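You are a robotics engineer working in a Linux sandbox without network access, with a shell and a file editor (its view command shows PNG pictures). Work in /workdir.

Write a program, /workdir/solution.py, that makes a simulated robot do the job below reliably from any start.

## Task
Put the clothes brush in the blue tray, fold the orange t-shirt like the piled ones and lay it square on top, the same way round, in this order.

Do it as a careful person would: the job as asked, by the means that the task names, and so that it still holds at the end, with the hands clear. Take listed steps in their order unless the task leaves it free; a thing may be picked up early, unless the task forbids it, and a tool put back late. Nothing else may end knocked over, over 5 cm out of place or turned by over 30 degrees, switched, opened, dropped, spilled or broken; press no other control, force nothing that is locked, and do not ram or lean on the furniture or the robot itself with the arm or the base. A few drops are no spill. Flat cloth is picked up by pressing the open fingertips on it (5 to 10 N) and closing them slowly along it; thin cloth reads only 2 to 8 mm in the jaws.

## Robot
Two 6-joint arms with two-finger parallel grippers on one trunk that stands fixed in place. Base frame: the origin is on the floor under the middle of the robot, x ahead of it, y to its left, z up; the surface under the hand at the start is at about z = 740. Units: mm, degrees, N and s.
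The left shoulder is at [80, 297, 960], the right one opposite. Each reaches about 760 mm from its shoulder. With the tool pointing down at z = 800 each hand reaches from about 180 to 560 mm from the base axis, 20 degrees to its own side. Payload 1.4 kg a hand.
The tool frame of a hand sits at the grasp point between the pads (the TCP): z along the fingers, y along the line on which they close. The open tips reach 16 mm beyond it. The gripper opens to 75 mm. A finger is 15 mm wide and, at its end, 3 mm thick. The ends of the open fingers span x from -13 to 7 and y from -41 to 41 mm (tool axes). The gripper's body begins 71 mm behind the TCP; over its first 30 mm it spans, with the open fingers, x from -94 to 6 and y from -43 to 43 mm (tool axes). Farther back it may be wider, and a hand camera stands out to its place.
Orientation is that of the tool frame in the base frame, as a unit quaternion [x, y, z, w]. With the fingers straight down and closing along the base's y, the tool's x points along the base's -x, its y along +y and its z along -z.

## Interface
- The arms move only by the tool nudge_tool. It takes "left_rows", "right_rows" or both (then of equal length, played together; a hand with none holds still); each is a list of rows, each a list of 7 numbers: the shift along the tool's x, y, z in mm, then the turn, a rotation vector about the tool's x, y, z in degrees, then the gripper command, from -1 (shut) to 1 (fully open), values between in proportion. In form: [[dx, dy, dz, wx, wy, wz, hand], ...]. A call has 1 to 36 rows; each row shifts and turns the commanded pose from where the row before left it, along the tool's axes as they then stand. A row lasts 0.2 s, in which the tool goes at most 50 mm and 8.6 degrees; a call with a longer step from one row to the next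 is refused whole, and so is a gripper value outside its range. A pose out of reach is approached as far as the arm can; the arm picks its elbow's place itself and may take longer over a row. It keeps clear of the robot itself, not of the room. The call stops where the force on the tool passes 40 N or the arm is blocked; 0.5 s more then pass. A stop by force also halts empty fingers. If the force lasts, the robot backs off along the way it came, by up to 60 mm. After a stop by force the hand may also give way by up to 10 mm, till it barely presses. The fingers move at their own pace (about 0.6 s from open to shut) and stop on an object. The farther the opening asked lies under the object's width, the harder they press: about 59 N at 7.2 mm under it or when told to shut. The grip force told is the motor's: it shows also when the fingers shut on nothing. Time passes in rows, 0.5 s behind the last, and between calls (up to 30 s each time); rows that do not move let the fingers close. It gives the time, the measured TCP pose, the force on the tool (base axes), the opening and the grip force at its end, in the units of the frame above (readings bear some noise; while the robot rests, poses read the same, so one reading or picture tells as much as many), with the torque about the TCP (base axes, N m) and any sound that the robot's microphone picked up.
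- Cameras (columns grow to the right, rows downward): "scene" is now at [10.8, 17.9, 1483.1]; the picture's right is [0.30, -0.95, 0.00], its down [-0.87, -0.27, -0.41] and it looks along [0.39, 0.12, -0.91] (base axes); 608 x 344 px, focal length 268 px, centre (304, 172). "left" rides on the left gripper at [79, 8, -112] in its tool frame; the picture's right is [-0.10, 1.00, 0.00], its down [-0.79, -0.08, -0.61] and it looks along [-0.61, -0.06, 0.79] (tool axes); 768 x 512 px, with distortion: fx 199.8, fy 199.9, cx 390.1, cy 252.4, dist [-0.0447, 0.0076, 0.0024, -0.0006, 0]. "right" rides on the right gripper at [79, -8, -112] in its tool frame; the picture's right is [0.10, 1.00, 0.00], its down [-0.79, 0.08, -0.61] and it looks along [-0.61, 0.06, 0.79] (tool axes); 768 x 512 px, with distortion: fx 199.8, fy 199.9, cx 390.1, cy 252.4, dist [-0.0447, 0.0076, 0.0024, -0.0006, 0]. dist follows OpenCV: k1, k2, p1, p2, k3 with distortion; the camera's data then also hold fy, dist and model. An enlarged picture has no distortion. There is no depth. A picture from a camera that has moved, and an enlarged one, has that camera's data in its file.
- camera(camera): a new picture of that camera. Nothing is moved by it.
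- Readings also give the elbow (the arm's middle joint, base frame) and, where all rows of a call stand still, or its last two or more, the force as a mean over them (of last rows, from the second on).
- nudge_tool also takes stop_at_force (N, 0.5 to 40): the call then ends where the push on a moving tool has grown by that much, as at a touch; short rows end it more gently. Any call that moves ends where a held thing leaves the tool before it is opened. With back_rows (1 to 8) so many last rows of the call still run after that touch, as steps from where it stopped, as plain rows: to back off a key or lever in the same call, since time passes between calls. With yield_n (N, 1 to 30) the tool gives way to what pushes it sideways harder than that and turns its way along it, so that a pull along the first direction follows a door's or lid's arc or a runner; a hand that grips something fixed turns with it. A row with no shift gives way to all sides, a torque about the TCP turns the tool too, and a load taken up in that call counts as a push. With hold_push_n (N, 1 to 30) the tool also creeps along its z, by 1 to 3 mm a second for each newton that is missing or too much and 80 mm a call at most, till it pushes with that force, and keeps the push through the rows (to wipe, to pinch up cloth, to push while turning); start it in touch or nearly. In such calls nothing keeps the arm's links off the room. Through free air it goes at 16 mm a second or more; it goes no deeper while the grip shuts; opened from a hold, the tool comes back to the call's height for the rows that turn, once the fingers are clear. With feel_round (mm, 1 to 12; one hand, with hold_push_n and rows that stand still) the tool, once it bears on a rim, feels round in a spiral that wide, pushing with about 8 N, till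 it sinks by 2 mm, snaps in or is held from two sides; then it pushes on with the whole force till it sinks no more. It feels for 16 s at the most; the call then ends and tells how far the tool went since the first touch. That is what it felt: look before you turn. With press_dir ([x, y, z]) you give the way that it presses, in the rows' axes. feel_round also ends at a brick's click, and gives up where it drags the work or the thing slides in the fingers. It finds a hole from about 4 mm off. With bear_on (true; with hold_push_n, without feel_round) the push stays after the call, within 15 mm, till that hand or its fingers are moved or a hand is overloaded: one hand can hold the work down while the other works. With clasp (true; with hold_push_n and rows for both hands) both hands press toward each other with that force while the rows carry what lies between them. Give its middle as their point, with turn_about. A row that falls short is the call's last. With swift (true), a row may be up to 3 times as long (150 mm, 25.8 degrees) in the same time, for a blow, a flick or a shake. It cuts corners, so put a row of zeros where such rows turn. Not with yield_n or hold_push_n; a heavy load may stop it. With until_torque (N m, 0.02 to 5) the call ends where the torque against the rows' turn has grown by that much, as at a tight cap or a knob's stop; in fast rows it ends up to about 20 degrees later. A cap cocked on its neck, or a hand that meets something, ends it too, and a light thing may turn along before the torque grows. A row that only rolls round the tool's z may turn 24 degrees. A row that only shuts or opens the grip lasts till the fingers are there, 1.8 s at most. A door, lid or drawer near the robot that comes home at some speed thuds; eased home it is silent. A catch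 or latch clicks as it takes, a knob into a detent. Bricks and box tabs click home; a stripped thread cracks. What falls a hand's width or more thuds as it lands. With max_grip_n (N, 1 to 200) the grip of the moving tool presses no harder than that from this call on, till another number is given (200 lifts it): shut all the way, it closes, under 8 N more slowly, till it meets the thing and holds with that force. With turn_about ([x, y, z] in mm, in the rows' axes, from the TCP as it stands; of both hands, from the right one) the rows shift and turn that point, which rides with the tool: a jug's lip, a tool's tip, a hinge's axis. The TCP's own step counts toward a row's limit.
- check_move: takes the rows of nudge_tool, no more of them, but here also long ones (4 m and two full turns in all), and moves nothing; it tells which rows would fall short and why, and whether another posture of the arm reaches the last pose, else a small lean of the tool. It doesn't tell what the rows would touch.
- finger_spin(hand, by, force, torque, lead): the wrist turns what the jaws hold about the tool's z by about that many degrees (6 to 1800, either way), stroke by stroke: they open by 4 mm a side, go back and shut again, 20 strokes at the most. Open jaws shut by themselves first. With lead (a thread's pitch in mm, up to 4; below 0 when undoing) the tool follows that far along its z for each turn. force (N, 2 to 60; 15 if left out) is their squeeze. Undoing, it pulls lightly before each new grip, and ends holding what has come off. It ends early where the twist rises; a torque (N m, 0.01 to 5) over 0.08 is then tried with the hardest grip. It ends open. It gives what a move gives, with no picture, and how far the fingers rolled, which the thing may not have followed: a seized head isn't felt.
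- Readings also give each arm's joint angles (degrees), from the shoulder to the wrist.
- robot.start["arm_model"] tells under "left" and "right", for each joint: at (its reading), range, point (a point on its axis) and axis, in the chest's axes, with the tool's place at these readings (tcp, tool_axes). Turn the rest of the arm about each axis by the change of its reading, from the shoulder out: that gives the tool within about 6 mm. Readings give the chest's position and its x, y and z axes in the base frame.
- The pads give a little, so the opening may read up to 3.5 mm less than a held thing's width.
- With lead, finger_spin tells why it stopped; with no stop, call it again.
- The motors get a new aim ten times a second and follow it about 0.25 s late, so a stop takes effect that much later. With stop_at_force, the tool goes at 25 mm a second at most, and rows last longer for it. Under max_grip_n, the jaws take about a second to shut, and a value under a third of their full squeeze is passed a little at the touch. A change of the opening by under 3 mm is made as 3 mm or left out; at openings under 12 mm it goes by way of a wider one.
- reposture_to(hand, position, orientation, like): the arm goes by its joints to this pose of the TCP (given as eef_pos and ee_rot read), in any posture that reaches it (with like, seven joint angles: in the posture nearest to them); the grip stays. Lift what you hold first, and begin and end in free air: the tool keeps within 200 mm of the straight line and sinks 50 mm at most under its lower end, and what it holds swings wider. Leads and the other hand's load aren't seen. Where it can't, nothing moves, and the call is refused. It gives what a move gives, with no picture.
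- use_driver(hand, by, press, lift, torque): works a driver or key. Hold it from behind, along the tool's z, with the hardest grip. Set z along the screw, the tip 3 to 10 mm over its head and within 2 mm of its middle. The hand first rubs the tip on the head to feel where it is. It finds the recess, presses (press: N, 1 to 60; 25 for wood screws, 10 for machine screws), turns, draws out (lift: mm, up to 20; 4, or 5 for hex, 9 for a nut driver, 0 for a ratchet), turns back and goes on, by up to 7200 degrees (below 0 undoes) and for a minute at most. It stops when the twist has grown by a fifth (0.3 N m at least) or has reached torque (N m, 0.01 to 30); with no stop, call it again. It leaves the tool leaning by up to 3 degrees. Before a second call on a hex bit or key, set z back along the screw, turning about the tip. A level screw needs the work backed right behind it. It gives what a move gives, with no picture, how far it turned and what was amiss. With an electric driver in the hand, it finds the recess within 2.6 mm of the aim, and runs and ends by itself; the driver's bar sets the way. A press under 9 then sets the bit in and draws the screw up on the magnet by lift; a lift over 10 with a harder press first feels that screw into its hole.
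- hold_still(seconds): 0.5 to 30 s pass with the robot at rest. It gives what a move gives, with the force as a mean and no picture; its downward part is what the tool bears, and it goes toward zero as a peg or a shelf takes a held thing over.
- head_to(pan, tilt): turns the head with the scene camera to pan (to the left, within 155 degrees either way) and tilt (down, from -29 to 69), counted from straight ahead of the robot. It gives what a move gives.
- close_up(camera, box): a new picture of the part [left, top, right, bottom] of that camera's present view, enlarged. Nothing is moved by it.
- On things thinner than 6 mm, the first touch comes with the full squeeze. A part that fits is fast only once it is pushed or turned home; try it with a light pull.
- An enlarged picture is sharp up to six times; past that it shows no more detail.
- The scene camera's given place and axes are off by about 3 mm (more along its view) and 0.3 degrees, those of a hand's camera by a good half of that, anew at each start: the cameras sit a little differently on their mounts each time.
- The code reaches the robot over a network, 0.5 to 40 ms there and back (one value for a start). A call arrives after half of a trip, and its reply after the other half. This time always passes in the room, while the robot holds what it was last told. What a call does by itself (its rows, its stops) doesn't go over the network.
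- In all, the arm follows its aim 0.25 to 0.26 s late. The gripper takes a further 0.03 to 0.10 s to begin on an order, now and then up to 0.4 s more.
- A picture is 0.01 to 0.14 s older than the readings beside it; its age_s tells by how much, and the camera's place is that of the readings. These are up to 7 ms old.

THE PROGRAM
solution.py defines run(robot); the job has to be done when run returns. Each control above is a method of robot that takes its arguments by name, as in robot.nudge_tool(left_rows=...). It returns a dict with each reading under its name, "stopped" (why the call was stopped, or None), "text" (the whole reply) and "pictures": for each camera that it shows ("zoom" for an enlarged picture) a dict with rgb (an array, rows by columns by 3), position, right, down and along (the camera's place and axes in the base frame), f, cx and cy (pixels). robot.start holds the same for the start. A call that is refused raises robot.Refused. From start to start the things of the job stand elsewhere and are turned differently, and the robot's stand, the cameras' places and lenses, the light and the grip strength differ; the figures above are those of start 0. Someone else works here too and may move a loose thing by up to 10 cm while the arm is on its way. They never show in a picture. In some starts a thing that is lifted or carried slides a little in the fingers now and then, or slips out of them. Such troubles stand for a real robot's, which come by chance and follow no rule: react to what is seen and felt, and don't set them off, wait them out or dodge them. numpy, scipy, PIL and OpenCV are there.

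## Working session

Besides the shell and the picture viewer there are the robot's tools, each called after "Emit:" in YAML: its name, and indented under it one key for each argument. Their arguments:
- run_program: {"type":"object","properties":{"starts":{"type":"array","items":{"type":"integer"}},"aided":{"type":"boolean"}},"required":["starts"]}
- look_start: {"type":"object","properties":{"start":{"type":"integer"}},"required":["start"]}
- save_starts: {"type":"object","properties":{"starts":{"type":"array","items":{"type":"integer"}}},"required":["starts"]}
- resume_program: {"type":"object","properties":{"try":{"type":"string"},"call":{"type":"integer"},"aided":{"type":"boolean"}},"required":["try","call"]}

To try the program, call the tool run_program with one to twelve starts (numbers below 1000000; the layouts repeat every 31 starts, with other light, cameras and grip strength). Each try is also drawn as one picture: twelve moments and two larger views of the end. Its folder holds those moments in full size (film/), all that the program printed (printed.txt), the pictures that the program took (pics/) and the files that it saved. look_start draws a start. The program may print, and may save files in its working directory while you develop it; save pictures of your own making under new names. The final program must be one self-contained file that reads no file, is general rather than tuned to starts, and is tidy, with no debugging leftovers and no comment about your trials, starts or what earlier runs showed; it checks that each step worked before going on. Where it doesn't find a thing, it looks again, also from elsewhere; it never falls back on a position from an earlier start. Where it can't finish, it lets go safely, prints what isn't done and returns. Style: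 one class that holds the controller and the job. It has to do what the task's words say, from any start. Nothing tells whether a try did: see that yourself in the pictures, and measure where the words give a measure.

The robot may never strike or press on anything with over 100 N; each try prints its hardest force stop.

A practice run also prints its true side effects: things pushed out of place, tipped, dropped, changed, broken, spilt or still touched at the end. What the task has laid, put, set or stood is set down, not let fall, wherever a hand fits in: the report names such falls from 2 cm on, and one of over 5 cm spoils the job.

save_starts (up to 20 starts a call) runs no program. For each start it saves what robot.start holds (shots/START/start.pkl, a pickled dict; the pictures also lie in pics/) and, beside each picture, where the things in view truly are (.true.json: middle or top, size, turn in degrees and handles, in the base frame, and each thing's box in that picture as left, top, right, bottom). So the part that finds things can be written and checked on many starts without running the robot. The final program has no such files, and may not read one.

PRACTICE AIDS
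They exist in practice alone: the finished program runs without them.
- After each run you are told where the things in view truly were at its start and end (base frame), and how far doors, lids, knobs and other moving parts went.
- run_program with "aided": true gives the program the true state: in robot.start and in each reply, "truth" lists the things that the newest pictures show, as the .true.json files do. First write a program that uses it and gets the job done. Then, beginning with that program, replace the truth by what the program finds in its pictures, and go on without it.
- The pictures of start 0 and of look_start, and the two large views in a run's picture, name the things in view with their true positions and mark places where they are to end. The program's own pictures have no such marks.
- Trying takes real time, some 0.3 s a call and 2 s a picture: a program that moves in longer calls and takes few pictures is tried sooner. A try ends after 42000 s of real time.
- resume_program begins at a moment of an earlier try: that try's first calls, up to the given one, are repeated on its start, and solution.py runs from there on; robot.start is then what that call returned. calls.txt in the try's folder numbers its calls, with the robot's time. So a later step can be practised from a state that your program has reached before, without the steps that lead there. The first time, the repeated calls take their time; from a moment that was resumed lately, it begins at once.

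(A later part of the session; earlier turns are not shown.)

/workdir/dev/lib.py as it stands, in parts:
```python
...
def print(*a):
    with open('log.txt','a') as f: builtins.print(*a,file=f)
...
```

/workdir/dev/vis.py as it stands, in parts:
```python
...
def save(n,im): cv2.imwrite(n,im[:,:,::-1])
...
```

Emit:
run_program:
  starts: [775,776,777,778,779,780,781,782,783,784,785,786]

```text
start 775: the program ran to its end; ended at 299 s after 122 calls; force stops 0; side effects: none; picture: runs/063_start775/film.png
truly, at the start (base frame, mm): clothes brush middle [325.0, -70.0, 757.0], turned 168.0 degrees; tee tray top [603.0, -215.0, 744.0], turned -129.0 degrees; orange t-shirt middle [454.0, 240.0, 742.0], its own corners (two of the hem, then the upper outer ends) [[204.0, 45.0, 742.0], [185.0, 409.0, 743.0], [567.0, 521.0, 743.0], [595.0, -27.0, 743.0]], the middle of its top edge [678.0, 252.0, 742.0], 100% lying open; folded club shirt middle [323.0, -282.0, 771.0], turned -86.0 degrees; folded club shirt middle [324.0, -288.0, 750.0], turned -89.0 degrees; blue tray middle [603.0, -215.0, 751.0], turned -129.0 degrees
truly, at the end (base frame, mm): clothes brush middle [600.0, -218.0, 761.0], turned -122.0 degrees; tee tray top [603.0, -215.0, 744.0], turned -129.0 degrees; orange t-shirt middle [307.0, -286.0, 794.0], its own corners (two of the hem, then the upper outer ends) [[414.0, -226.0, 786.0], [426.0, -315.0, 790.0], [353.0, -244.0, 798.0], [350.0, -309.0, 792.0]], the middle of its top edge [431.0, -277.0, 783.0], 28% lying open; paper tape roll middle [224.0, 560.0, 752.0], turned -90.0 degrees; remote middle [249.0, -620.0, 749.0], turned -10.0 degrees; preamp middle [389.0, -630.0, 751.0], turned -98.0 degrees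; mailer left inner wall middle [306.0, -741.0, 741.0], turned to 0.0 degrees (shut 90.0, open 0.0); mailer left wall top middle [306.0, -775.0, 741.0], turned to 0.0 degrees (shut 90.0, open 0.0); folded club shirt middle [323.0, -282.0, 771.0], turned -86.0 degrees; mailer left outer wall middle [306.0, -810.0, 741.0], turned to -0.0 degrees (shut 90.0, open 0.0); folded club shirt middle [324.0, -288.0, 750.0], turned -89.0 degrees; mailer left front ear middle [217.0, -819.0, 741.0], turned to -0.0 degrees (shut 90.0, open 0.0); mailer left back ear middle [395.0, -819.0, 741.0], turned to 0.0 degrees (shut 90.0, open 0.0); badge carton middle [614.0, -420.0, 770.0], turned -90.0 degrees; mailer left lid wing middle [486.0, -830.0, 741.0], turned to 0.0 degrees (shut 90.0, open 0.0); mailer middle [306.0, -940.0, 741.0], turned -90.0 degrees
truly, parts that move: mailer left inner wall turns from 90 (shut) to 0 (open) degrees: 0 at the start, 0 to 0 on the way, 0 at the end; mailer left outer wall turns from 90 (shut) to 0 (open) degrees: -0 at the start, -0 to -0 on the way, -0 at the end; mailer left front ear turns from 90 (shut) to 0 (open) degrees: -0 at the start, -0 to -0 on the way, -0 at the end; mailer left back ear turns from 90 (shut) to 0 (open) degrees: 0 at the start, 0 to 0 on the way, 0 at the end; mailer left lid wing turns from 90 (shut) to 0 (open) degrees: 0 at the start, 0 to 0 on the way, 0 at the end; mailer left wall top turns from 90 (shut) to 0 (open) degrees: 0 at the start, 0 to 0 on the way, 0 at the end; mailer back wall turns from 90 (shut) to 0 (open) degrees: -0 at the start, -0 to -0 on the way, -0 at the end

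start 776: the program ran to its end; ended at 289 s after 135 calls; force stops 0; side effects: none; picture: runs/063_start776/film.png
truly, at the start (base frame, mm): clothes brush middle [270.0, -142.0, 757.0], turned -10.0 degrees; tee tray top [542.0, -237.0, 744.0], turned -95.0 degrees; orange t-shirt middle [454.0, 190.0, 742.0], its own corners (two of the hem, then the upper outer ends) [[204.0, -5.0, 742.0], [185.0, 359.0, 743.0], [567.0, 471.0, 743.0], [595.0, -77.0, 743.0]], the middle of its top edge [678.0, 202.0, 742.0], 100% lying open; folded club shirt middle [310.0, -307.0, 771.0], turned -86.0 degrees; folded club shirt middle [311.0, -313.0, 750.0], turned -89.0 degrees; paper tape roll middle [224.0, 510.0, 752.0], turned -90.0 degrees; blue tray middle [542.0, -237.0, 751.0], turned -95.0 degrees
truly, at the end (base frame, mm): clothes brush middle [538.0, -250.0, 761.0], turned 89.0 degrees; tee tray top [542.0, -237.0, 744.0], turned -95.0 degrees; orange t-shirt middle [310.0, -311.0, 793.0], its own corners (two of the hem, then the upper outer ends) [[415.0, -225.0, 787.0], [420.0, -346.0, 788.0], [355.0, -276.0, 791.0], [371.0, -350.0, 795.0]], the middle of its top edge [436.0, -313.0, 776.0], 29% lying open; paper tape roll middle [224.0, 510.0, 752.0], turned -90.0 degrees; remote middle [249.0, -670.0, 749.0], turned -10.0 degrees; preamp middle [389.0, -680.0, 751.0], turned -98.0 degrees; mailer left inner wall middle [306.0, -791.0, 741.0], turned to 0.0 degrees (shut 90.0, open 0.0); folded club shirt middle [310.0, -307.0, 771.0], turned -86.0 degrees; folded club shirt middle [311.0, -313.0, 750.0], turned -89.0 degrees; mailer left wall top middle [306.0, -825.0, 741.0], turned to 0.0 degrees (shut 90.0, open 0.0);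 mailer left outer wall middle [306.0, -860.0, 741.0], turned to -0.0 degrees (shut 90.0, open 0.0); badge carton middle [614.0, -470.0, 770.0], turned -90.0 degrees; mailer left front ear middle [217.0, -869.0, 741.0], turned to -0.0 degrees (shut 90.0, open 0.0); mailer left back ear middle [395.0, -869.0, 741.0], turned to 0.0 degrees (shut 90.0, open 0.0); mailer left lid wing middle [486.0, -880.0, 741.0], turned to 0.0 degrees (shut 90.0, open 0.0)
truly, parts that move: mailer left inner wall turns from 90 (shut) to 0 (open) degrees: 0 at the start, 0 to 0 on the way, 0 at the end; mailer left lid wing turns from 90 (shut) to 0 (open) degrees: 0 at the start, 0 to 0 on the way, 0 at the end; mailer left outer wall turns from 90 (shut) to 0 (open) degrees: -0 at the start, -0 to -0 on the way, -0 at the end; mailer left front ear turns from 90 (shut) to 0 (open) degrees: -0 at the start, -0 to -0 on the way, -0 at the end; mailer left back ear turns from 90 (shut) to 0 (open) degrees: 0 at the start, 0 to 0 on the way, 0 at the end; mailer left wall top turns from 90 (shut) to 0 (open) degrees: 0 at the start, 0 to 0 on the way, 0 at the end

start 777: the program ran to its end; ended at 258 s after 115 calls; force stops 0; side effects: none; picture: runs/063_start777/film.png
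truly, at the start (base frame, mm): clothes brush middle [413.0, -230.0, 757.0], turned -29.0 degrees; orange t-shirt middle [454.0, 90.0, 742.0], its own corners (two of the hem, then the upper outer ends) [[204.0, -105.0, 742.0], [185.0, 259.0, 743.0], [567.0, 371.0, 743.0], [595.0, -177.0, 743.0]], the middle of its top edge [678.0, 102.0, 742.0], 100% lying open; folded club shirt middle [304.0, -424.0, 771.0], turned -90.0 degrees; folded club shirt middle [301.0, -433.0, 750.0], turned -92.0 degrees; blue tray middle [602.0, -343.0, 751.0], turned -57.0 degrees; paper tape roll middle [224.0, 410.0, 752.0], turned -90.0 degrees
truly, at the end (base frame, mm): clothes brush middle [607.0, -337.0, 761.0], turned -58.0 degrees; tee tray top [602.0, -343.0, 744.0], turned -57.0 degrees; orange t-shirt middle [298.0, -423.0, 795.0], its own corners (two of the hem, then the upper outer ends) [[424.0, -385.0, 783.0], [418.0, -465.0, 791.0], [336.0, -385.0, 802.0], [353.0, -470.0, 801.0]], the middle of its top edge [415.0, -426.0, 791.0], 26% lying open; folded club shirt middle [304.0, -424.0, 771.0], turned -90.0 degrees; folded club shirt middle [301.0, -433.0, 750.0], turned -92.0 degrees; paper tape roll middle [224.0, 410.0, 752.0], turned -90.0 degrees; remote middle [249.0, -770.0, 749.0], turned -10.0 degrees; preamp middle [389.0, -780.0, 751.0], turned -98.0 degrees; badge carton middle [614.0, -570.0, 770.0], turned -90.0 degrees; mailer left inner wall middle [306.0, -891.0, 741.0], turned to 0.0 degrees (shut 90.0, open 0.0); blue tray middle [602.0, -343.0, 751.0], turned -57.0 degrees; mailer left wall top middle [306.0, -925.0, 741.0], turned to 0.0 degrees (shut 90.0, open 0.0)
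truly, parts that move: mailer left inner wall turns from 90 (shut) to 0 (open) degrees: 0 at the start, 0 to 0 on the way, 0 at the end; mailer left wall top turns from 90 (shut) to 0 (open) degrees: 0 at the start, 0 to 0 on the way, 0 at the end; room door lever turns from 0 (shut) to 40 (open) degrees: -0 at the start, -0 to -0 on the way, -0 at the end

start 778: the program ran to its end; ended at 279 s after 115 calls; force stops 0; side effects: none; picture: runs/063_start778/film.png
truly, at the start (base frame, mm): clothes brush middle [233.0, -166.0, 757.0], turned 8.0 degrees; tee tray top [600.0, -259.0, 744.0], turned -84.0 degrees; orange t-shirt middle [454.0, 140.0, 742.0], its own corners (two of the hem, then the upper outer ends) [[204.0, -55.0, 742.0], [185.0, 309.0, 743.0], [567.0, 421.0, 743.0], [595.0, -127.0, 743.0]], the middle of its top edge [678.0, 152.0, 742.0], 100% lying open; folded club shirt middle [322.0, -346.0, 771.0], turned -84.0 degrees; folded club shirt middle [325.0, -350.0, 750.0], turned -87.0 degrees; blue tray middle [600.0, -259.0, 751.0], turned -84.0 degrees; paper tape roll middle [224.0, 460.0, 752.0], turned -90.0 degrees
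truly, at the end (base frame, mm): clothes brush middle [603.0, -257.0, 761.0], turned -87.0 degrees; tee tray top [600.0, -259.0, 744.0], turned -84.0 degrees; orange t-shirt middle [315.0, -350.0, 796.0], its own corners (two of the hem, then the upper outer ends) [[439.0, -301.0, 783.0], [427.0, -384.0, 786.0], [358.0, -313.0, 795.0], [377.0, -385.0, 808.0]], the middle of its top edge [430.0, -357.0, 788.0], 26% lying open; paper tape roll middle [224.0, 460.0, 752.0], turned -90.0 degrees; folded club shirt middle [322.0, -346.0, 771.0], turned -84.0 degrees; folded club shirt middle [325.0, -350.0, 750.0], turned -87.0 degrees; remote middle [249.0, -720.0, 749.0], turned -10.0 degrees; preamp middle [389.0, -730.0, 751.0], turned -98.0 degrees; badge carton middle [614.0, -520.0, 770.0], turned -90.0 degrees; mailer left inner wall middle [306.0, -841.0, 741.0], turned to 0.0 degrees (shut 90.0, open 0.0); mailer left wall top middle [306.0, -875.0, 741.0], turned to 0.0 degrees (shut 90.0, open 0.0); mailer left outer wall middle [306.0, -910.0, 741.0], turned to -0.0 degrees (shut 90.0, open 0.0); mailer left back ear middle [395.0, -919.0, 741.0], turned to 0.0 degrees (shut 90.0, open 0.0); mailer left front ear middle [217.0, -919.0, 741.0], turned to -0.0 degrees (shut 90.0, open 0.0)
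truly, parts that move: mailer left inner wall turns from 90 (shut) to 0 (open) degrees: 0 at the start, 0 to 0 on the way, 0 at the end; mailer left wall top turns from 90 (shut) to 0 (open) degrees: 0 at the start, 0 to 0 on the way, 0 at the end; mailer left outer wall turns from 90 (shut) to 0 (open) degrees: -0 at the start, -0 to -0 on the way, -0 at the end; mailer left back ear turns from 90 (shut) to 0 (open) degrees: 0 at the start, 0 to 0 on the way, 0 at the end; mailer left front ear turns from 90 (shut) to 0 (open) degrees: -0 at the start, -0 to -0 on the way, -0 at the end; room door lever turns from 0 (shut) to 40 (open) degrees: -0 at the start, -0 to -0 on the way, -0 at the end

start 779: the program ran to its end; ended at 279 s after 120 calls; force stops 0; side effects: none; picture: runs/063_start779/film.png
truly, at the start (base frame, mm): clothes brush middle [381.0, -35.0, 757.0], turned -47.0 degrees; tee tray top [636.0, -230.0, 744.0], turned -93.0 degrees; orange t-shirt middle [554.0, 240.0, 742.0], its own corners (two of the hem, then the upper outer ends) [[304.0, 45.0, 742.0], [285.0, 409.0, 743.0], [667.0, 521.0, 743.0], [695.0, -27.0, 743.0]], the middle of its top edge [778.0, 252.0, 742.0], 100% lying open; folded club shirt middle [412.0, -257.0, 771.0], turned -87.0 degrees; folded club shirt middle [411.0, -264.0, 750.0], turned -90.0 degrees; blue tray middle [636.0, -230.0, 751.0], turned -93.0 degrees; paper tape roll middle [324.0, 560.0, 752.0], turned -90.0 degrees
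truly, at the end (base frame, mm): clothes brush middle [644.0, -233.0, 761.0], turned -98.0 degrees; tee tray top [636.0, -230.0, 744.0], turned -93.0 degrees; orange t-shirt middle [405.0, -260.0, 796.0], its own corners (two of the hem, then the upper outer ends) [[521.0, -197.0, 783.0], [526.0, -323.0, 791.0], [449.0, -237.0, 807.0], [434.0, -239.0, 786.0]], the middle of its top edge [520.0, -270.0, 792.0], 28% lying open; paper tape roll middle [324.0, 560.0, 752.0], turned -90.0 degrees; remote middle [349.0, -620.0, 749.0], turned -10.0 degrees; preamp middle [489.0, -630.0, 751.0], turned -98.0 degrees; mailer left inner wall middle [406.0, -741.0, 741.0], turned to 0.0 degrees (shut 90.0, open 0.0); mailer left wall top middle [406.0, -775.0, 741.0], turned to 0.0 degrees (shut 90.0, open 0.0); mailer left front ear middle [317.0, -819.0, 741.0], turned to -0.0 degrees (shut 90.0, open 0.0); mailer left outer wall middle [406.0, -810.0, 741.0], turned to -0.0 degrees (shut 90.0, open 0.0); folded club shirt middle [412.0, -257.0, 771.0], turned -87.0 degrees; folded club shirt middle [411.0, -264.0, 750.0], turned -90.0 degrees; mailer left back ear middle [495.0, -819.0, 741.0], turned to 0.0 degrees (shut 90.0, open 0.0); mailer front wall middle [316.0, -940.0, 741.0], turned to 0.0 degrees (shut 90.0, open 0.0)
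truly, parts that move: mailer left inner wall turns from 90 (shut) to 0 (open) degrees: 0 at the start, 0 to 0 on the way, 0 at the end; mailer left wall top turns from 90 (shut) to 0 (open) degrees: 0 at the start, 0 to 0 on the way, 0 at the end; mailer left front ear turns from 90 (shut) to 0 (open) degrees: -0 at the start, -0 to -0 on the way, -0 at the end; mailer left outer wall turns from 90 (shut) to 0 (open) degrees: -0 at the start, -0 to -0 on the way, -0 at the end; mailer left back ear turns from 90 (shut) to 0 (open) degrees: 0 at the start, 0 to 0 on the way, 0 at the end; mailer front wall turns from 90 (shut) to 0 (open) degrees: 0 at the start, 0 to 0 on the way, 0 at the end; mailer left lid wing turns from 90 (shut) to 0 (open) degrees: 0 at the start, 0 to 0 on the way, 0 at the end

start 780: the program ran to its end; ended at 263 s after 116 calls; force stops 0; side effects: none; picture: runs/063_start780/film.png
truly, at the start (base frame, mm): clothes brush middle [395.0, -33.0, 757.0], turned 177.0 degrees; tee tray top [640.0, -183.0, 744.0], turned -87.0 degrees; orange t-shirt middle [554.0, 240.0, 742.0], its own corners (two of the hem, then the upper outer ends) [[304.0, 45.0, 742.0], [285.0, 409.0, 743.0], [667.0, 521.0, 743.0], [695.0, -27.0, 743.0]], the middle of its top edge [778.0, 252.0, 742.0], 100% lying open; folded club shirt middle [421.0, -230.0, 771.0], turned -83.0 degrees; folded club shirt middle [424.0, -234.0, 750.0], turned -86.0 degrees; blue tray middle [640.0, -183.0, 751.0], turned -87.0 degrees; paper tape roll middle [324.0, 560.0, 752.0], turned -90.0 degrees
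truly, at the end (base frame, mm): clothes brush middle [647.0, -171.0, 761.0], turned 90.0 degrees; tee tray top [640.0, -183.0, 744.0], turned -87.0 degrees; orange t-shirt middle [410.0, -230.0, 793.0], its own corners (two of the hem, then the upper outer ends) [[516.0, -186.0, 786.0], [523.0, -252.0, 787.0], [461.0, -186.0, 802.0], [474.0, -259.0, 793.0]], the middle of its top edge [535.0, -221.0, 783.0], 28% lying open; paper tape roll middle [324.0, 560.0, 752.0], turned -90.0 degrees; remote middle [349.0, -620.0, 749.0], turned -10.0 degrees; preamp middle [489.0, -630.0, 751.0], turned -98.0 degrees; mailer left inner wall middle [406.0, -741.0, 741.0], turned to 0.0 degrees (shut 90.0, open 0.0); mailer left wall top middle [406.0, -775.0, 741.0], turned to 0.0 degrees (shut 90.0, open 0.0); mailer left front ear middle [317.0, -819.0, 741.0], turned to -0.0 degrees (shut 90.0, open 0.0); mailer left outer wall middle [406.0, -810.0, 741.0], turned to -0.0 degrees (shut 90.0, open 0.0); folded club shirt middle [421.0, -230.0, 771.0], turned -83.0 degrees; folded club shirt middle [424.0, -234.0, 750.0], turned -86.0 degrees; mailer left back ear middle [495.0, -819.0, 741.0], turned to 0.0 degrees (shut 90.0, open 0.0); mailer front wall middle [316.0, -940.0, 741.0], turned to 0.0 degrees (shut 90.0, open 0.0)
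truly, parts that move: mailer left inner wall turns from 90 (shut) to 0 (open) degrees: 0 at the start, 0 to 0 on the way, 0 at the end; mailer left wall top turns from 90 (shut) to 0 (open) degrees: 0 at the start, 0 to 0 on the way, 0 at the end; mailer left front ear turns from 90 (shut) to 0 (open) degrees: -0 at the start, -0 to -0 on the way, -0 at the end; mailer left outer wall turns from 90 (shut) to 0 (open) degrees: -0 at the start, -0 to -0 on the way, -0 at the end; mailer left back ear turns from 90 (shut) to 0 (open) degrees: 0 at the start, 0 to 0 on the way, 0 at the end; mailer front wall turns from 90 (shut) to 0 (open) degrees: 0 at the start, 0 to 0 on the way, 0 at the end; mailer left lid wing turns from 90 (shut) to 0 (open) degrees: 0 at the start, 0 to 0 on the way, 0 at the end

start 781: the program ran to its end; ended at 250 s after 112 calls; force stops 0; side effects: none; picture: runs/063_start781/film.png
truly, at the start (base frame, mm): clothes brush middle [371.0, -78.0, 757.0], turned -11.0 degrees; tee tray top [705.0, -185.0, 744.0], turned -68.0 degrees; orange t-shirt middle [504.0, 240.0, 742.0], its own corners (two of the hem, then the upper outer ends) [[254.0, 45.0, 742.0], [235.0, 409.0, 743.0], [617.0, 521.0, 743.0], [645.0, -27.0, 743.0]], the middle of its top edge [728.0, 252.0, 742.0], 100% lying open; folded club shirt middle [364.0, -304.0, 771.0], turned -89.0 degrees; folded club shirt middle [361.0, -312.0, 750.0], turned -91.0 degrees; blue tray middle [705.0, -185.0, 751.0], turned -68.0 degrees
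truly, at the end (base frame, mm): clothes brush middle [722.0, -178.0, 761.0], turned 115.0 degrees; tee tray top [705.0, -185.0, 744.0], turned -68.0 degrees; orange t-shirt middle [361.0, -310.0, 794.0], its own corners (two of the hem, then the upper outer ends) [[469.0, -274.0, 786.0], [471.0, -360.0, 787.0], [423.0, -263.0, 799.0], [426.0, -340.0, 795.0]], the middle of its top edge [486.0, -309.0, 779.0], 28% lying open; paper tape roll middle [274.0, 560.0, 752.0], turned -90.0 degrees; remote middle [299.0, -620.0, 749.0], turned -10.0 degrees; preamp middle [439.0, -630.0, 751.0], turned -98.0 degrees; mailer left inner wall middle [356.0, -741.0, 741.0], turned to 0.0 degrees (shut 90.0, open 0.0); mailer left wall top middle [356.0, -775.0, 741.0], turned to 0.0 degrees (shut 90.0, open 0.0); folded club shirt middle [364.0, -304.0, 771.0], turned -89.0 degrees; folded club shirt middle [361.0, -312.0, 750.0], turned -91.0 degrees; mailer left outer wall middle [356.0, -810.0, 741.0], turned to -0.0 degrees (shut 90.0, open 0.0); mailer left front ear middle [267.0, -819.0, 741.0], turned to -0.0 degrees (shut 90.0, open 0.0); mailer left back ear middle [445.0, -819.0, 741.0], turned to 0.0 degrees (shut 90.0, open 0.0); mailer left lid wing middle [536.0, -830.0, 741.0], turned to 0.0 degrees (shut 90.0, open 0.0); badge carton middle [664.0, -420.0, 770.0], turned -90.0 degrees; mailer front wall middle [266.0, -940.0, 741.0], turned to 0.0 degrees (shut 90.0, open 0.0)
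truly, parts that move: mailer left inner wall turns from 90 (shut) to 0 (open) degrees: 0 at the start, 0 to 0 on the way, 0 at the end; mailer left wall top turns from 90 (shut) to 0 (open) degrees: 0 at the start, 0 to 0 on the way, 0 at the end; mailer left outer wall turns from 90 (shut) to 0 (open) degrees: -0 at the start, -0 to -0 on the way, -0 at the end; mailer left back ear turns from 90 (shut) to 0 (open) degrees: 0 at the start, 0 to 0 on the way, 0 at the end; mailer left lid wing turns from 90 (shut) to 0 (open) degrees: 0 at the start, 0 to 0 on the way, 0 at the end; mailer left front ear turns from 90 (shut) to 0 (open) degrees: -0 at the start, -0 to -0 on the way, -0 at the end; mailer front wall turns from 90 (shut) to 0 (open) degrees: 0 at the start, 0 to 0 on the way, 0 at the end

start 782: the program ran to its end; ended at 263 s after 112 calls; force stops 0; side effects: none; picture: runs/063_start782/film.png
truly, at the start (base frame, mm): clothes brush middle [299.0, -67.0, 757.0], turned -25.0 degrees; tee tray top [603.0, -201.0, 744.0], turned -108.0 degrees; orange t-shirt middle [504.0, 240.0, 742.0], its own corners (two of the hem, then the upper outer ends) [[254.0, 45.0, 742.0], [235.0, 409.0, 743.0], [617.0, 521.0, 743.0], [645.0, -27.0, 743.0]], the middle of its top edge [728.0, 252.0, 742.0], 100% lying open; folded club shirt middle [365.0, -274.0, 771.0], turned -87.0 degrees; folded club shirt middle [365.0, -280.0, 750.0], turned -89.0 degrees; blue tray middle [603.0, -201.0, 751.0], turned -108.0 degrees; paper tape roll middle [274.0, 560.0, 752.0], turned -90.0 degrees
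truly, at the end (base frame, mm): clothes brush middle [609.0, -194.0, 761.0], turned -109.0 degrees; tee tray top [603.0, -201.0, 744.0], turned -108.0 degrees; orange t-shirt middle [361.0, -280.0, 794.0], its own corners (two of the hem, then the upper outer ends) [[469.0, -237.0, 789.0], [484.0, -335.0, 788.0], [418.0, -238.0, 799.0], [418.0, -319.0, 790.0]], the middle of its top edge [482.0, -271.0, 783.0], 28% lying open; paper tape roll middle [274.0, 560.0, 752.0], turned -90.0 degrees; remote middle [299.0, -620.0, 749.0], turned -10.0 degrees; preamp middle [439.0, -630.0, 751.0], turned -98.0 degrees; mailer left inner wall middle [356.0, -741.0, 741.0], turned to 0.0 degrees (shut 90.0, open 0.0); mailer left wall top middle [356.0, -775.0, 741.0], turned to 0.0 degrees (shut 90.0, open 0.0); folded club shirt middle [365.0, -274.0, 771.0], turned -87.0 degrees; mailer left outer wall middle [356.0, -810.0, 741.0], turned to -0.0 degrees (shut 90.0, open 0.0); folded club shirt middle [365.0, -280.0, 750.0], turned -89.0 degrees; mailer left front ear middle [267.0, -819.0, 741.0], turned to -0.0 degrees (shut 90.0, open 0.0); mailer left back ear middle [445.0, -819.0, 741.0], turned to 0.0 degrees (shut 90.0, open 0.0); mailer left lid wing middle [536.0, -830.0, 741.0], turned to 0.0 degrees (shut 90.0, open 0.0); badge carton middle [664.0, -420.0, 770.0], turned -90.0 degrees
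truly, parts that move: mailer left inner wall turns from 90 (shut) to 0 (open) degrees: 0 at the start, 0 to 0 on the way, 0 at the end; mailer left wall top turns from 90 (shut) to 0 (open) degrees: 0 at the start, 0 to 0 on the way, 0 at the end; mailer left outer wall turns from 90 (shut) to 0 (open) degrees: -0 at the start, -0 to -0 on the way, -0 at the end; mailer left front ear turns from 90 (shut) to 0 (open) degrees: -0 at the start, -0 to -0 on the way, -0 at the end; mailer left back ear turns from 90 (shut) to 0 (open) degrees: 0 at the start, 0 to 0 on the way, 0 at the end; mailer left lid wing turns from 90 (shut) to 0 (open) degrees: 0 at the start, 0 to 0 on the way, 0 at the end; mailer front wall turns from 90 (shut) to 0 (open) degrees: 0 at the start, 0 to 0 on the way, 0 at the end

start 783: the program ran to its end; ended at 265 s after 112 calls; force stops 0; side effects: none; picture: runs/063_start783/film.png
truly, at the start (base frame, mm): clothes brush middle [395.0, -131.0, 757.0], turned -5.0 degrees; tee tray top [581.0, -311.0, 744.0], turned -95.0 degrees; orange t-shirt middle [467.0, 119.0, 742.0], its own corners (two of the hem, then the upper outer ends) [[215.0, -74.0, 742.0], [200.0, 291.0, 743.0], [582.0, 399.0, 743.0], [605.0, -150.0, 743.0]], the middle of its top edge [691.0, 129.0, 742.0], 100% lying open; folded club shirt middle [318.0, -365.0, 771.0], turned -89.0 degrees; folded club shirt middle [315.0, -373.0, 750.0], turned -91.0 degrees; blue tray middle [581.0, -311.0, 751.0], turned -95.0 degrees; paper tape roll middle [224.0, 460.0, 752.0], turned -90.0 degrees
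truly, at the end (base frame, mm): clothes brush middle [588.0, -317.0, 761.0], turned 87.0 degrees; tee tray top [581.0, -312.0, 744.0], turned -95.0 degrees; orange t-shirt middle [304.0, -361.0, 794.0], its own corners (two of the hem, then the upper outer ends) [[421.0, -321.0, 789.0], [430.0, -403.0, 786.0], [342.0, -301.0, 798.0], [361.0, -404.0, 794.0]], the middle of its top edge [421.0, -346.0, 791.0], 26% lying open; paper tape roll middle [224.0, 460.0, 752.0], turned -90.0 degrees; folded club shirt middle [317.0, -365.0, 771.0], turned -89.0 degrees; remote middle [249.0, -720.0, 749.0], turned -10.0 degrees; folded club shirt middle [315.0, -373.0, 750.0], turned -91.0 degrees; preamp middle [389.0, -730.0, 751.0], turned -98.0 degrees; mailer left inner wall middle [306.0, -841.0, 741.0], turned to 0.0 degrees (shut 90.0, open 0.0); badge carton middle [614.0, -520.0, 770.0], turned -90.0 degrees; mailer left wall top middle [306.0, -875.0, 741.0], turned to 0.0 degrees (shut 90.0, open 0.0); mailer left outer wall middle [306.0, -910.0, 741.0], turned to -0.0 degrees (shut 90.0, open 0.0); blue tray middle [581.0, -312.0, 751.0], turned -95.0 degrees; mailer left back ear middle [395.0, -919.0, 741.0], turned to 0.0 degrees (shut 90.0, open 0.0); mailer left front ear middle [217.0, -919.0, 741.0], turned to -0.0 degrees (shut 90.0, open 0.0)
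truly, parts that move: mailer left inner wall turns from 90 (shut) to 0 (open) degrees: 0 at the start, 0 to 0 on the way, 0 at the end; mailer left outer wall turns from 90 (shut) to 0 (open) degrees: -0 at the start, -0 to -0 on the way, -0 at the end; mailer left back ear turns from 90 (shut) to 0 (open) degrees: 0 at the start, 0 to 0 on the way, 0 at the end; mailer left front ear turns from 90 (shut) to 0 (open) degrees: -0 at the start, -0 to -0 on the way, -0 at the end; room door lever turns from 0 (shut) to 40 (open) degrees: -0 at the start, -0 to -0 on the way, -0 at the end; mailer left wall top turns from 90 (shut) to 0 (open) degrees: 0 at the start, 0 to 0 on the way, 0 at the end

start 784: the program ran to its end; ended at 256 s after 115 calls; force stops 0; side effects: none; picture: runs/063_start784/film.png
truly, at the start (base frame, mm): clothes brush middle [415.0, -200.0, 757.0], turned -17.0 degrees; tee tray top [617.0, -274.0, 744.0], turned -105.0 degrees; orange t-shirt middle [454.0, 140.0, 742.0], its own corners (two of the hem, then the upper outer ends) [[204.0, -55.0, 742.0], [185.0, 309.0, 743.0], [567.0, 421.0, 743.0], [595.0, -127.0, 743.0]], the middle of its top edge [678.0, 152.0, 742.0], 100% lying open; folded club shirt middle [307.0, -395.0, 771.0], turned -88.0 degrees; folded club shirt middle [306.0, -402.0, 750.0], turned -90.0 degrees; remote middle [249.0, -720.0, 749.0], turned -10.0 degrees; preamp middle [389.0, -730.0, 751.0], turned -98.0 degrees; paper tape roll middle [224.0, 460.0, 752.0], turned -90.0 degrees; badge carton middle [614.0, -520.0, 770.0], turned -90.0 degrees
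truly, at the end (base frame, mm): clothes brush middle [626.0, -268.0, 761.0], turned -105.0 degrees; tee tray top [617.0, -274.0, 744.0], turned -105.0 degrees; orange t-shirt middle [295.0, -399.0, 792.0], its own corners (two of the hem, then the upper outer ends) [[417.0, -332.0, 786.0], [420.0, -472.0, 790.0], [346.0, -374.0, 796.0], [347.0, -422.0, 786.0]], the middle of its top edge [412.0, -406.0, 788.0], 29% lying open; paper tape roll middle [224.0, 460.0, 752.0], turned -90.0 degrees; folded club shirt middle [307.0, -395.0, 771.0], turned -88.0 degrees; folded club shirt middle [306.0, -402.0, 750.0], turned -90.0 degrees; remote middle [249.0, -720.0, 749.0], turned -10.0 degrees; preamp middle [389.0, -730.0, 751.0], turned -98.0 degrees; mailer left inner wall middle [306.0, -841.0, 741.0], turned to 0.0 degrees (shut 90.0, open 0.0); badge carton middle [614.0, -520.0, 770.0], turned -90.0 degrees; mailer left wall top middle [306.0, -875.0, 741.0], turned to 0.0 degrees (shut 90.0, open 0.0); mailer left outer wall middle [306.0, -910.0, 741.0], turned to -0.0 degrees (shut 90.0, open 0.0); mailer left front ear middle [217.0, -919.0, 741.0], turned to -0.0 degrees (shut 90.0, open 0.0); mailer left back ear middle [395.0, -919.0, 741.0], turned to 0.0 degrees (shut 90.0, open 0.0)
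truly, parts that move: mailer left inner wall turns from 90 (shut) to 0 (open) degrees: 0 at the start, 0 to 0 on the way, 0 at the end; mailer left wall top turns from 90 (shut) to 0 (open) degrees: 0 at the start, 0 to 0 on the way, 0 at the end; mailer left outer wall turns from 90 (shut) to 0 (open) degrees: -0 at the start, -0 to -0 on the way, -0 at the end; mailer left front ear turns from 90 (shut) to 0 (open) degrees: -0 at the start, -0 to -0 on the way, -0 at the end; mailer left back ear turns from 90 (shut) to 0 (open) degrees: 0 at the start, 0 to 0 on the way, 0 at the end; room door lever turns from 0 (shut) to 40 (open) degrees: -0 at the start, -0 to -0 on the way, -0 at the end

start 785: the program ran to its end; ended at 249 s after 112 calls; force stops 0; side effects: none; picture: runs/063_start785/film.png
truly, at the start (base frame, mm): clothes brush middle [348.0, -11.0, 757.0], turned 12.0 degrees; tee tray top [599.0, -212.0, 744.0], turned -114.0 degrees; orange t-shirt middle [504.0, 240.0, 742.0], its own corners (two of the hem, then the upper outer ends) [[254.0, 45.0, 742.0], [235.0, 409.0, 743.0], [617.0, 521.0, 743.0], [645.0, -27.0, 743.0]], the middle of its top edge [728.0, 252.0, 742.0], 100% lying open; folded club shirt middle [363.0, -289.0, 771.0], turned -89.0 degrees; folded club shirt middle [360.0, -297.0, 750.0], turned -92.0 degrees; blue tray middle [599.0, -212.0, 751.0], turned -114.0 degrees
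truly, at the end (base frame, mm): clothes brush middle [598.0, -224.0, 761.0], turned 67.0 degrees; tee tray top [599.0, -212.0, 744.0], turned -114.0 degrees; orange t-shirt middle [371.0, -281.0, 796.0], its own corners (two of the hem, then the upper outer ends) [[470.0, -225.0, 789.0], [479.0, -318.0, 787.0], [438.0, -253.0, 802.0], [436.0, -308.0, 809.0]], the middle of its top edge [482.0, -275.0, 781.0], 27% lying open; paper tape roll middle [274.0, 560.0, 752.0], turned -90.0 degrees; remote middle [299.0, -620.0, 749.0], turned -10.0 degrees; preamp middle [439.0, -630.0, 751.0], turned -98.0 degrees; mailer left inner wall middle [356.0, -741.0, 741.0], turned to 0.0 degrees (shut 90.0, open 0.0); folded club shirt middle [363.0, -289.0, 771.0], turned -89.0 degrees; mailer left wall top middle [356.0, -775.0, 741.0], turned to 0.0 degrees (shut 90.0, open 0.0); folded club shirt middle [360.0, -297.0, 750.0], turned -92.0 degrees; mailer left outer wall middle [356.0, -810.0, 741.0], turned to -0.0 degrees (shut 90.0, open 0.0); mailer left front ear middle [267.0, -819.0, 741.0], turned to -0.0 degrees (shut 90.0, open 0.0); mailer left back ear middle [445.0, -819.0, 741.0], turned to 0.0 degrees (shut 90.0, open 0.0); badge carton middle [664.0, -420.0, 770.0], turned -90.0 degrees; mailer left lid wing middle [536.0, -830.0, 741.0], turned to 0.0 degrees (shut 90.0, open 0.0)
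truly, parts that move: mailer left inner wall turns from 90 (shut) to 0 (open) degrees: 0 at the start, 0 to 0 on the way, 0 at the end; mailer left wall top turns from 90 (shut) to 0 (open) degrees: 0 at the start, 0 to 0 on the way, 0 at the end; mailer left outer wall turns from 90 (shut) to 0 (open) degrees: -0 at the start, -0 to -0 on the way, -0 at the end; mailer left front ear turns from 90 (shut) to 0 (open) degrees: -0 at the start, -0 to -0 on the way, -0 at the end; mailer left back ear turns from 90 (shut) to 0 (open) degrees: 0 at the start, 0 to 0 on the way, 0 at the end; mailer left lid wing turns from 90 (shut) to 0 (open) degrees: 0 at the start, 0 to 0 on the way, 0 at the end; mailer front wall turns from 90 (shut) to 0 (open) degrees: 0 at the start, 0 to 0 on the way, 0 at the end

start 786: the program ran to its end; ended at 247 s after 112 calls; force stops 0; side effects: none; picture: runs/063_start786/film.png
truly, at the start (base frame, mm): clothes brush middle [251.0, -50.0, 757.0], turned -2.0 degrees; tee tray top [611.0, -224.0, 744.0], turned -123.0 degrees; orange t-shirt middle [454.0, 240.0, 742.0], its own corners (two of the hem, then the upper outer ends) [[204.0, 45.0, 742.0], [185.0, 409.0, 743.0], [567.0, 521.0, 743.0], [595.0, -27.0, 743.0]], the middle of its top edge [678.0, 252.0, 742.0], 100% lying open; folded club shirt middle [325.0, -258.0, 771.0], turned -89.0 degrees; folded club shirt middle [323.0, -266.0, 750.0], turned -91.0 degrees; blue tray middle [611.0, -224.0, 751.0], turned -123.0 degrees
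truly, at the end (base frame, mm): clothes brush middle [609.0, -223.0, 761.0], turned 60.0 degrees; tee tray top [611.0, -224.0, 744.0], turned -123.0 degrees; orange t-shirt middle [314.0, -250.0, 795.0], its own corners (two of the hem, then the upper outer ends) [[426.0, -189.0, 789.0], [421.0, -293.0, 789.0], [366.0, -224.0, 798.0], [358.0, -283.0, 797.0]], the middle of its top edge [440.0, -246.0, 783.0], 28% lying open; paper tape roll middle [224.0, 560.0, 752.0], turned -90.0 degrees; remote middle [249.0, -620.0, 749.0], turned -10.0 degrees; preamp middle [389.0, -630.0, 751.0], turned -98.0 degrees; mailer left inner wall middle [306.0, -741.0, 741.0], turned to 0.0 degrees (shut 90.0, open 0.0); mailer left wall top middle [306.0, -775.0, 741.0], turned to 0.0 degrees (shut 90.0, open 0.0); mailer left outer wall middle [306.0, -810.0, 741.0], turned to -0.0 degrees (shut 90.0, open 0.0); folded club shirt middle [325.0, -258.0, 771.0], turned -89.0 degrees; folded club shirt middle [323.0, -266.0, 750.0], turned -91.0 degrees; mailer left front ear middle [217.0, -819.0, 741.0], turned to -0.0 degrees (shut 90.0, open 0.0); mailer left back ear middle [395.0, -819.0, 741.0], turned to 0.0 degrees (shut 90.0, open 0.0); badge carton middle [614.0, -420.0, 770.0], turned -90.0 degrees; mailer left lid wing middle [486.0, -830.0, 741.0], turned to 0.0 degrees (shut 90.0, open 0.0); mailer middle [306.0, -940.0, 741.0], turned -90.0 degrees
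truly, parts that move: mailer left inner wall turns from 90 (shut) to 0 (open) degrees: 0 at the start, 0 to 0 on the way, 0 at the end; mailer left wall top turns from 90 (shut) to 0 (open) degrees: 0 at the start, 0 to 0 on the way, 0 at the end; mailer left outer wall turns from 90 (shut) to 0 (open) degrees: -0 at the start, -0 to -0 on the way, -0 at the end; mailer left back ear turns from 90 (shut) to 0 (open) degrees: 0 at the start, 0 to 0 on the way, 0 at the end; mailer left front ear turns from 90 (shut) to 0 (open) degrees: -0 at the start, -0 to -0 on the way, -0 at the end; mailer left lid wing turns from 90 (shut) to 0 (open) degrees: 0 at the start, 0 to 0 on the way, 0 at the end
```

```bash
cd /workdir/dev; python fin.py 063; for d in ../runs/063_*; do echo $d $(cat $d/printed.txt); done
```

```text
../runs/063_start775
../runs/063_start776
../runs/063_start777
../runs/063_start778
../runs/063_start779
../runs/063_start780
../runs/063_start781
../runs/063_start782
../runs/063_start783
../runs/063_start784
../runs/063_start785
../runs/063_start786
```

View /workdir/dev/t.png

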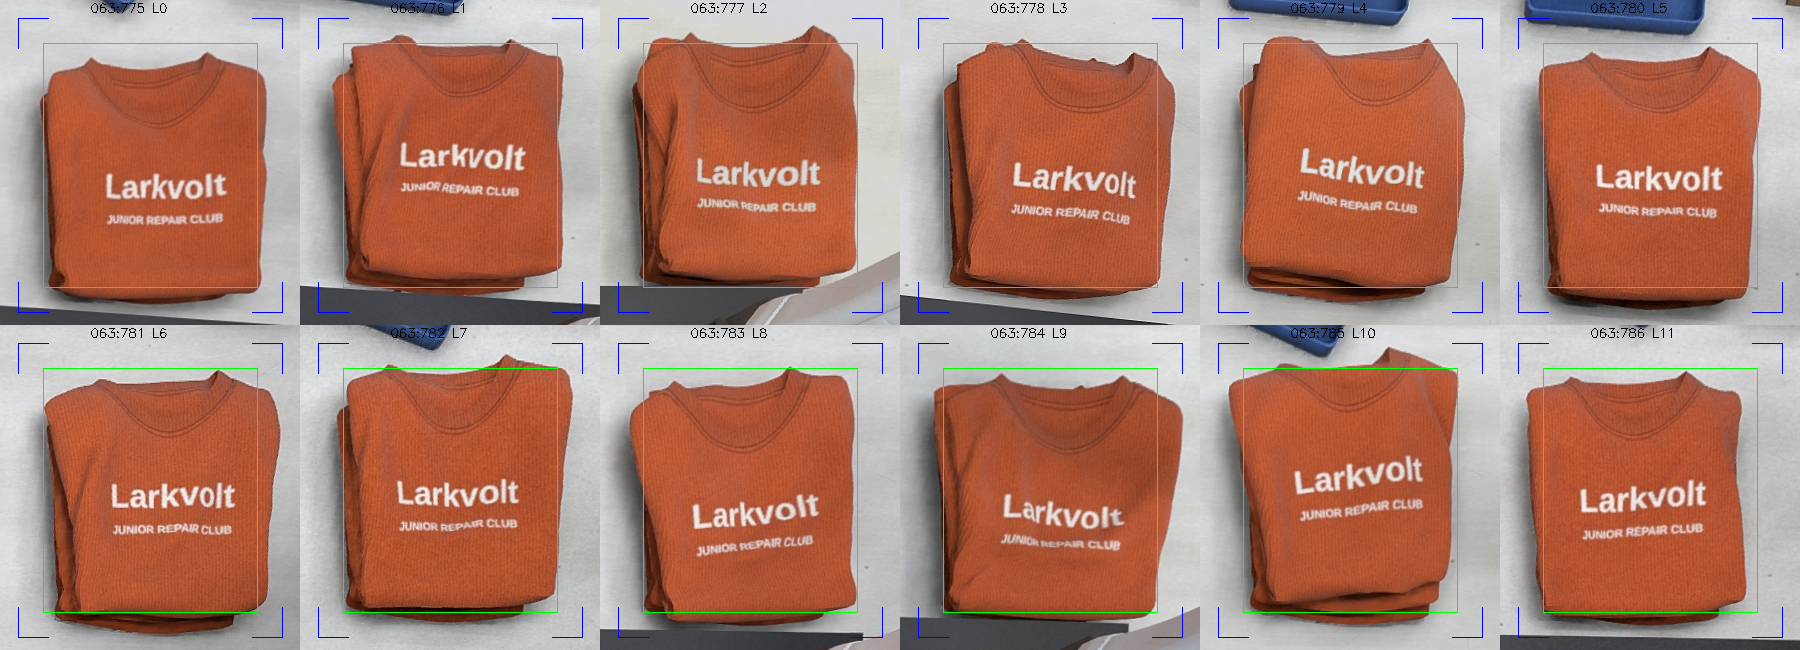

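```bash
cd /workdir/dev; ls ../runs/063_start784 ../runs/063_start784/film; ls ../runs/063_start784/pics | tail -8; python - <<'E'
from PIL import Image
import glob
ims=[Image.open(sorted(glob.glob(f'/workdir/runs/063_start{n}/pics/*zoom.png'))[-1]) for n in (781,784,785)]
print([i.size for i in ims])
h=min(i.size[1] for i in ims); ims=[i.resize((int(i.size[0]*520/i.size[1]),520)) for i in ims]
W=Image.new('RGB',(sum(i.size[0] for i in ims),520)); x=0
for i in ims: W.paste(i,(x,0)); x+=i.size[0]
W.save('t.png')
E
```

```text
../runs/063_start784:
calls.txt
film
film.png
pics
printed.txt
solution.py

../runs/063_start784/film:
00_0s.png
01_16s.png
02_30s.png
03_49s.png
04_69s.png
05_92s.png
06_108s.png
07_133s.png
08_159s.png
09_193s.png
10_219s.png
11_256s.png
128_left.json
128_left.png
129_right.json
129_right.png
142_zoom.json
142_zoom.png
143_zoom.json
143_zoom.png
[(608, 344), (608, 344), (608, 344)]
```

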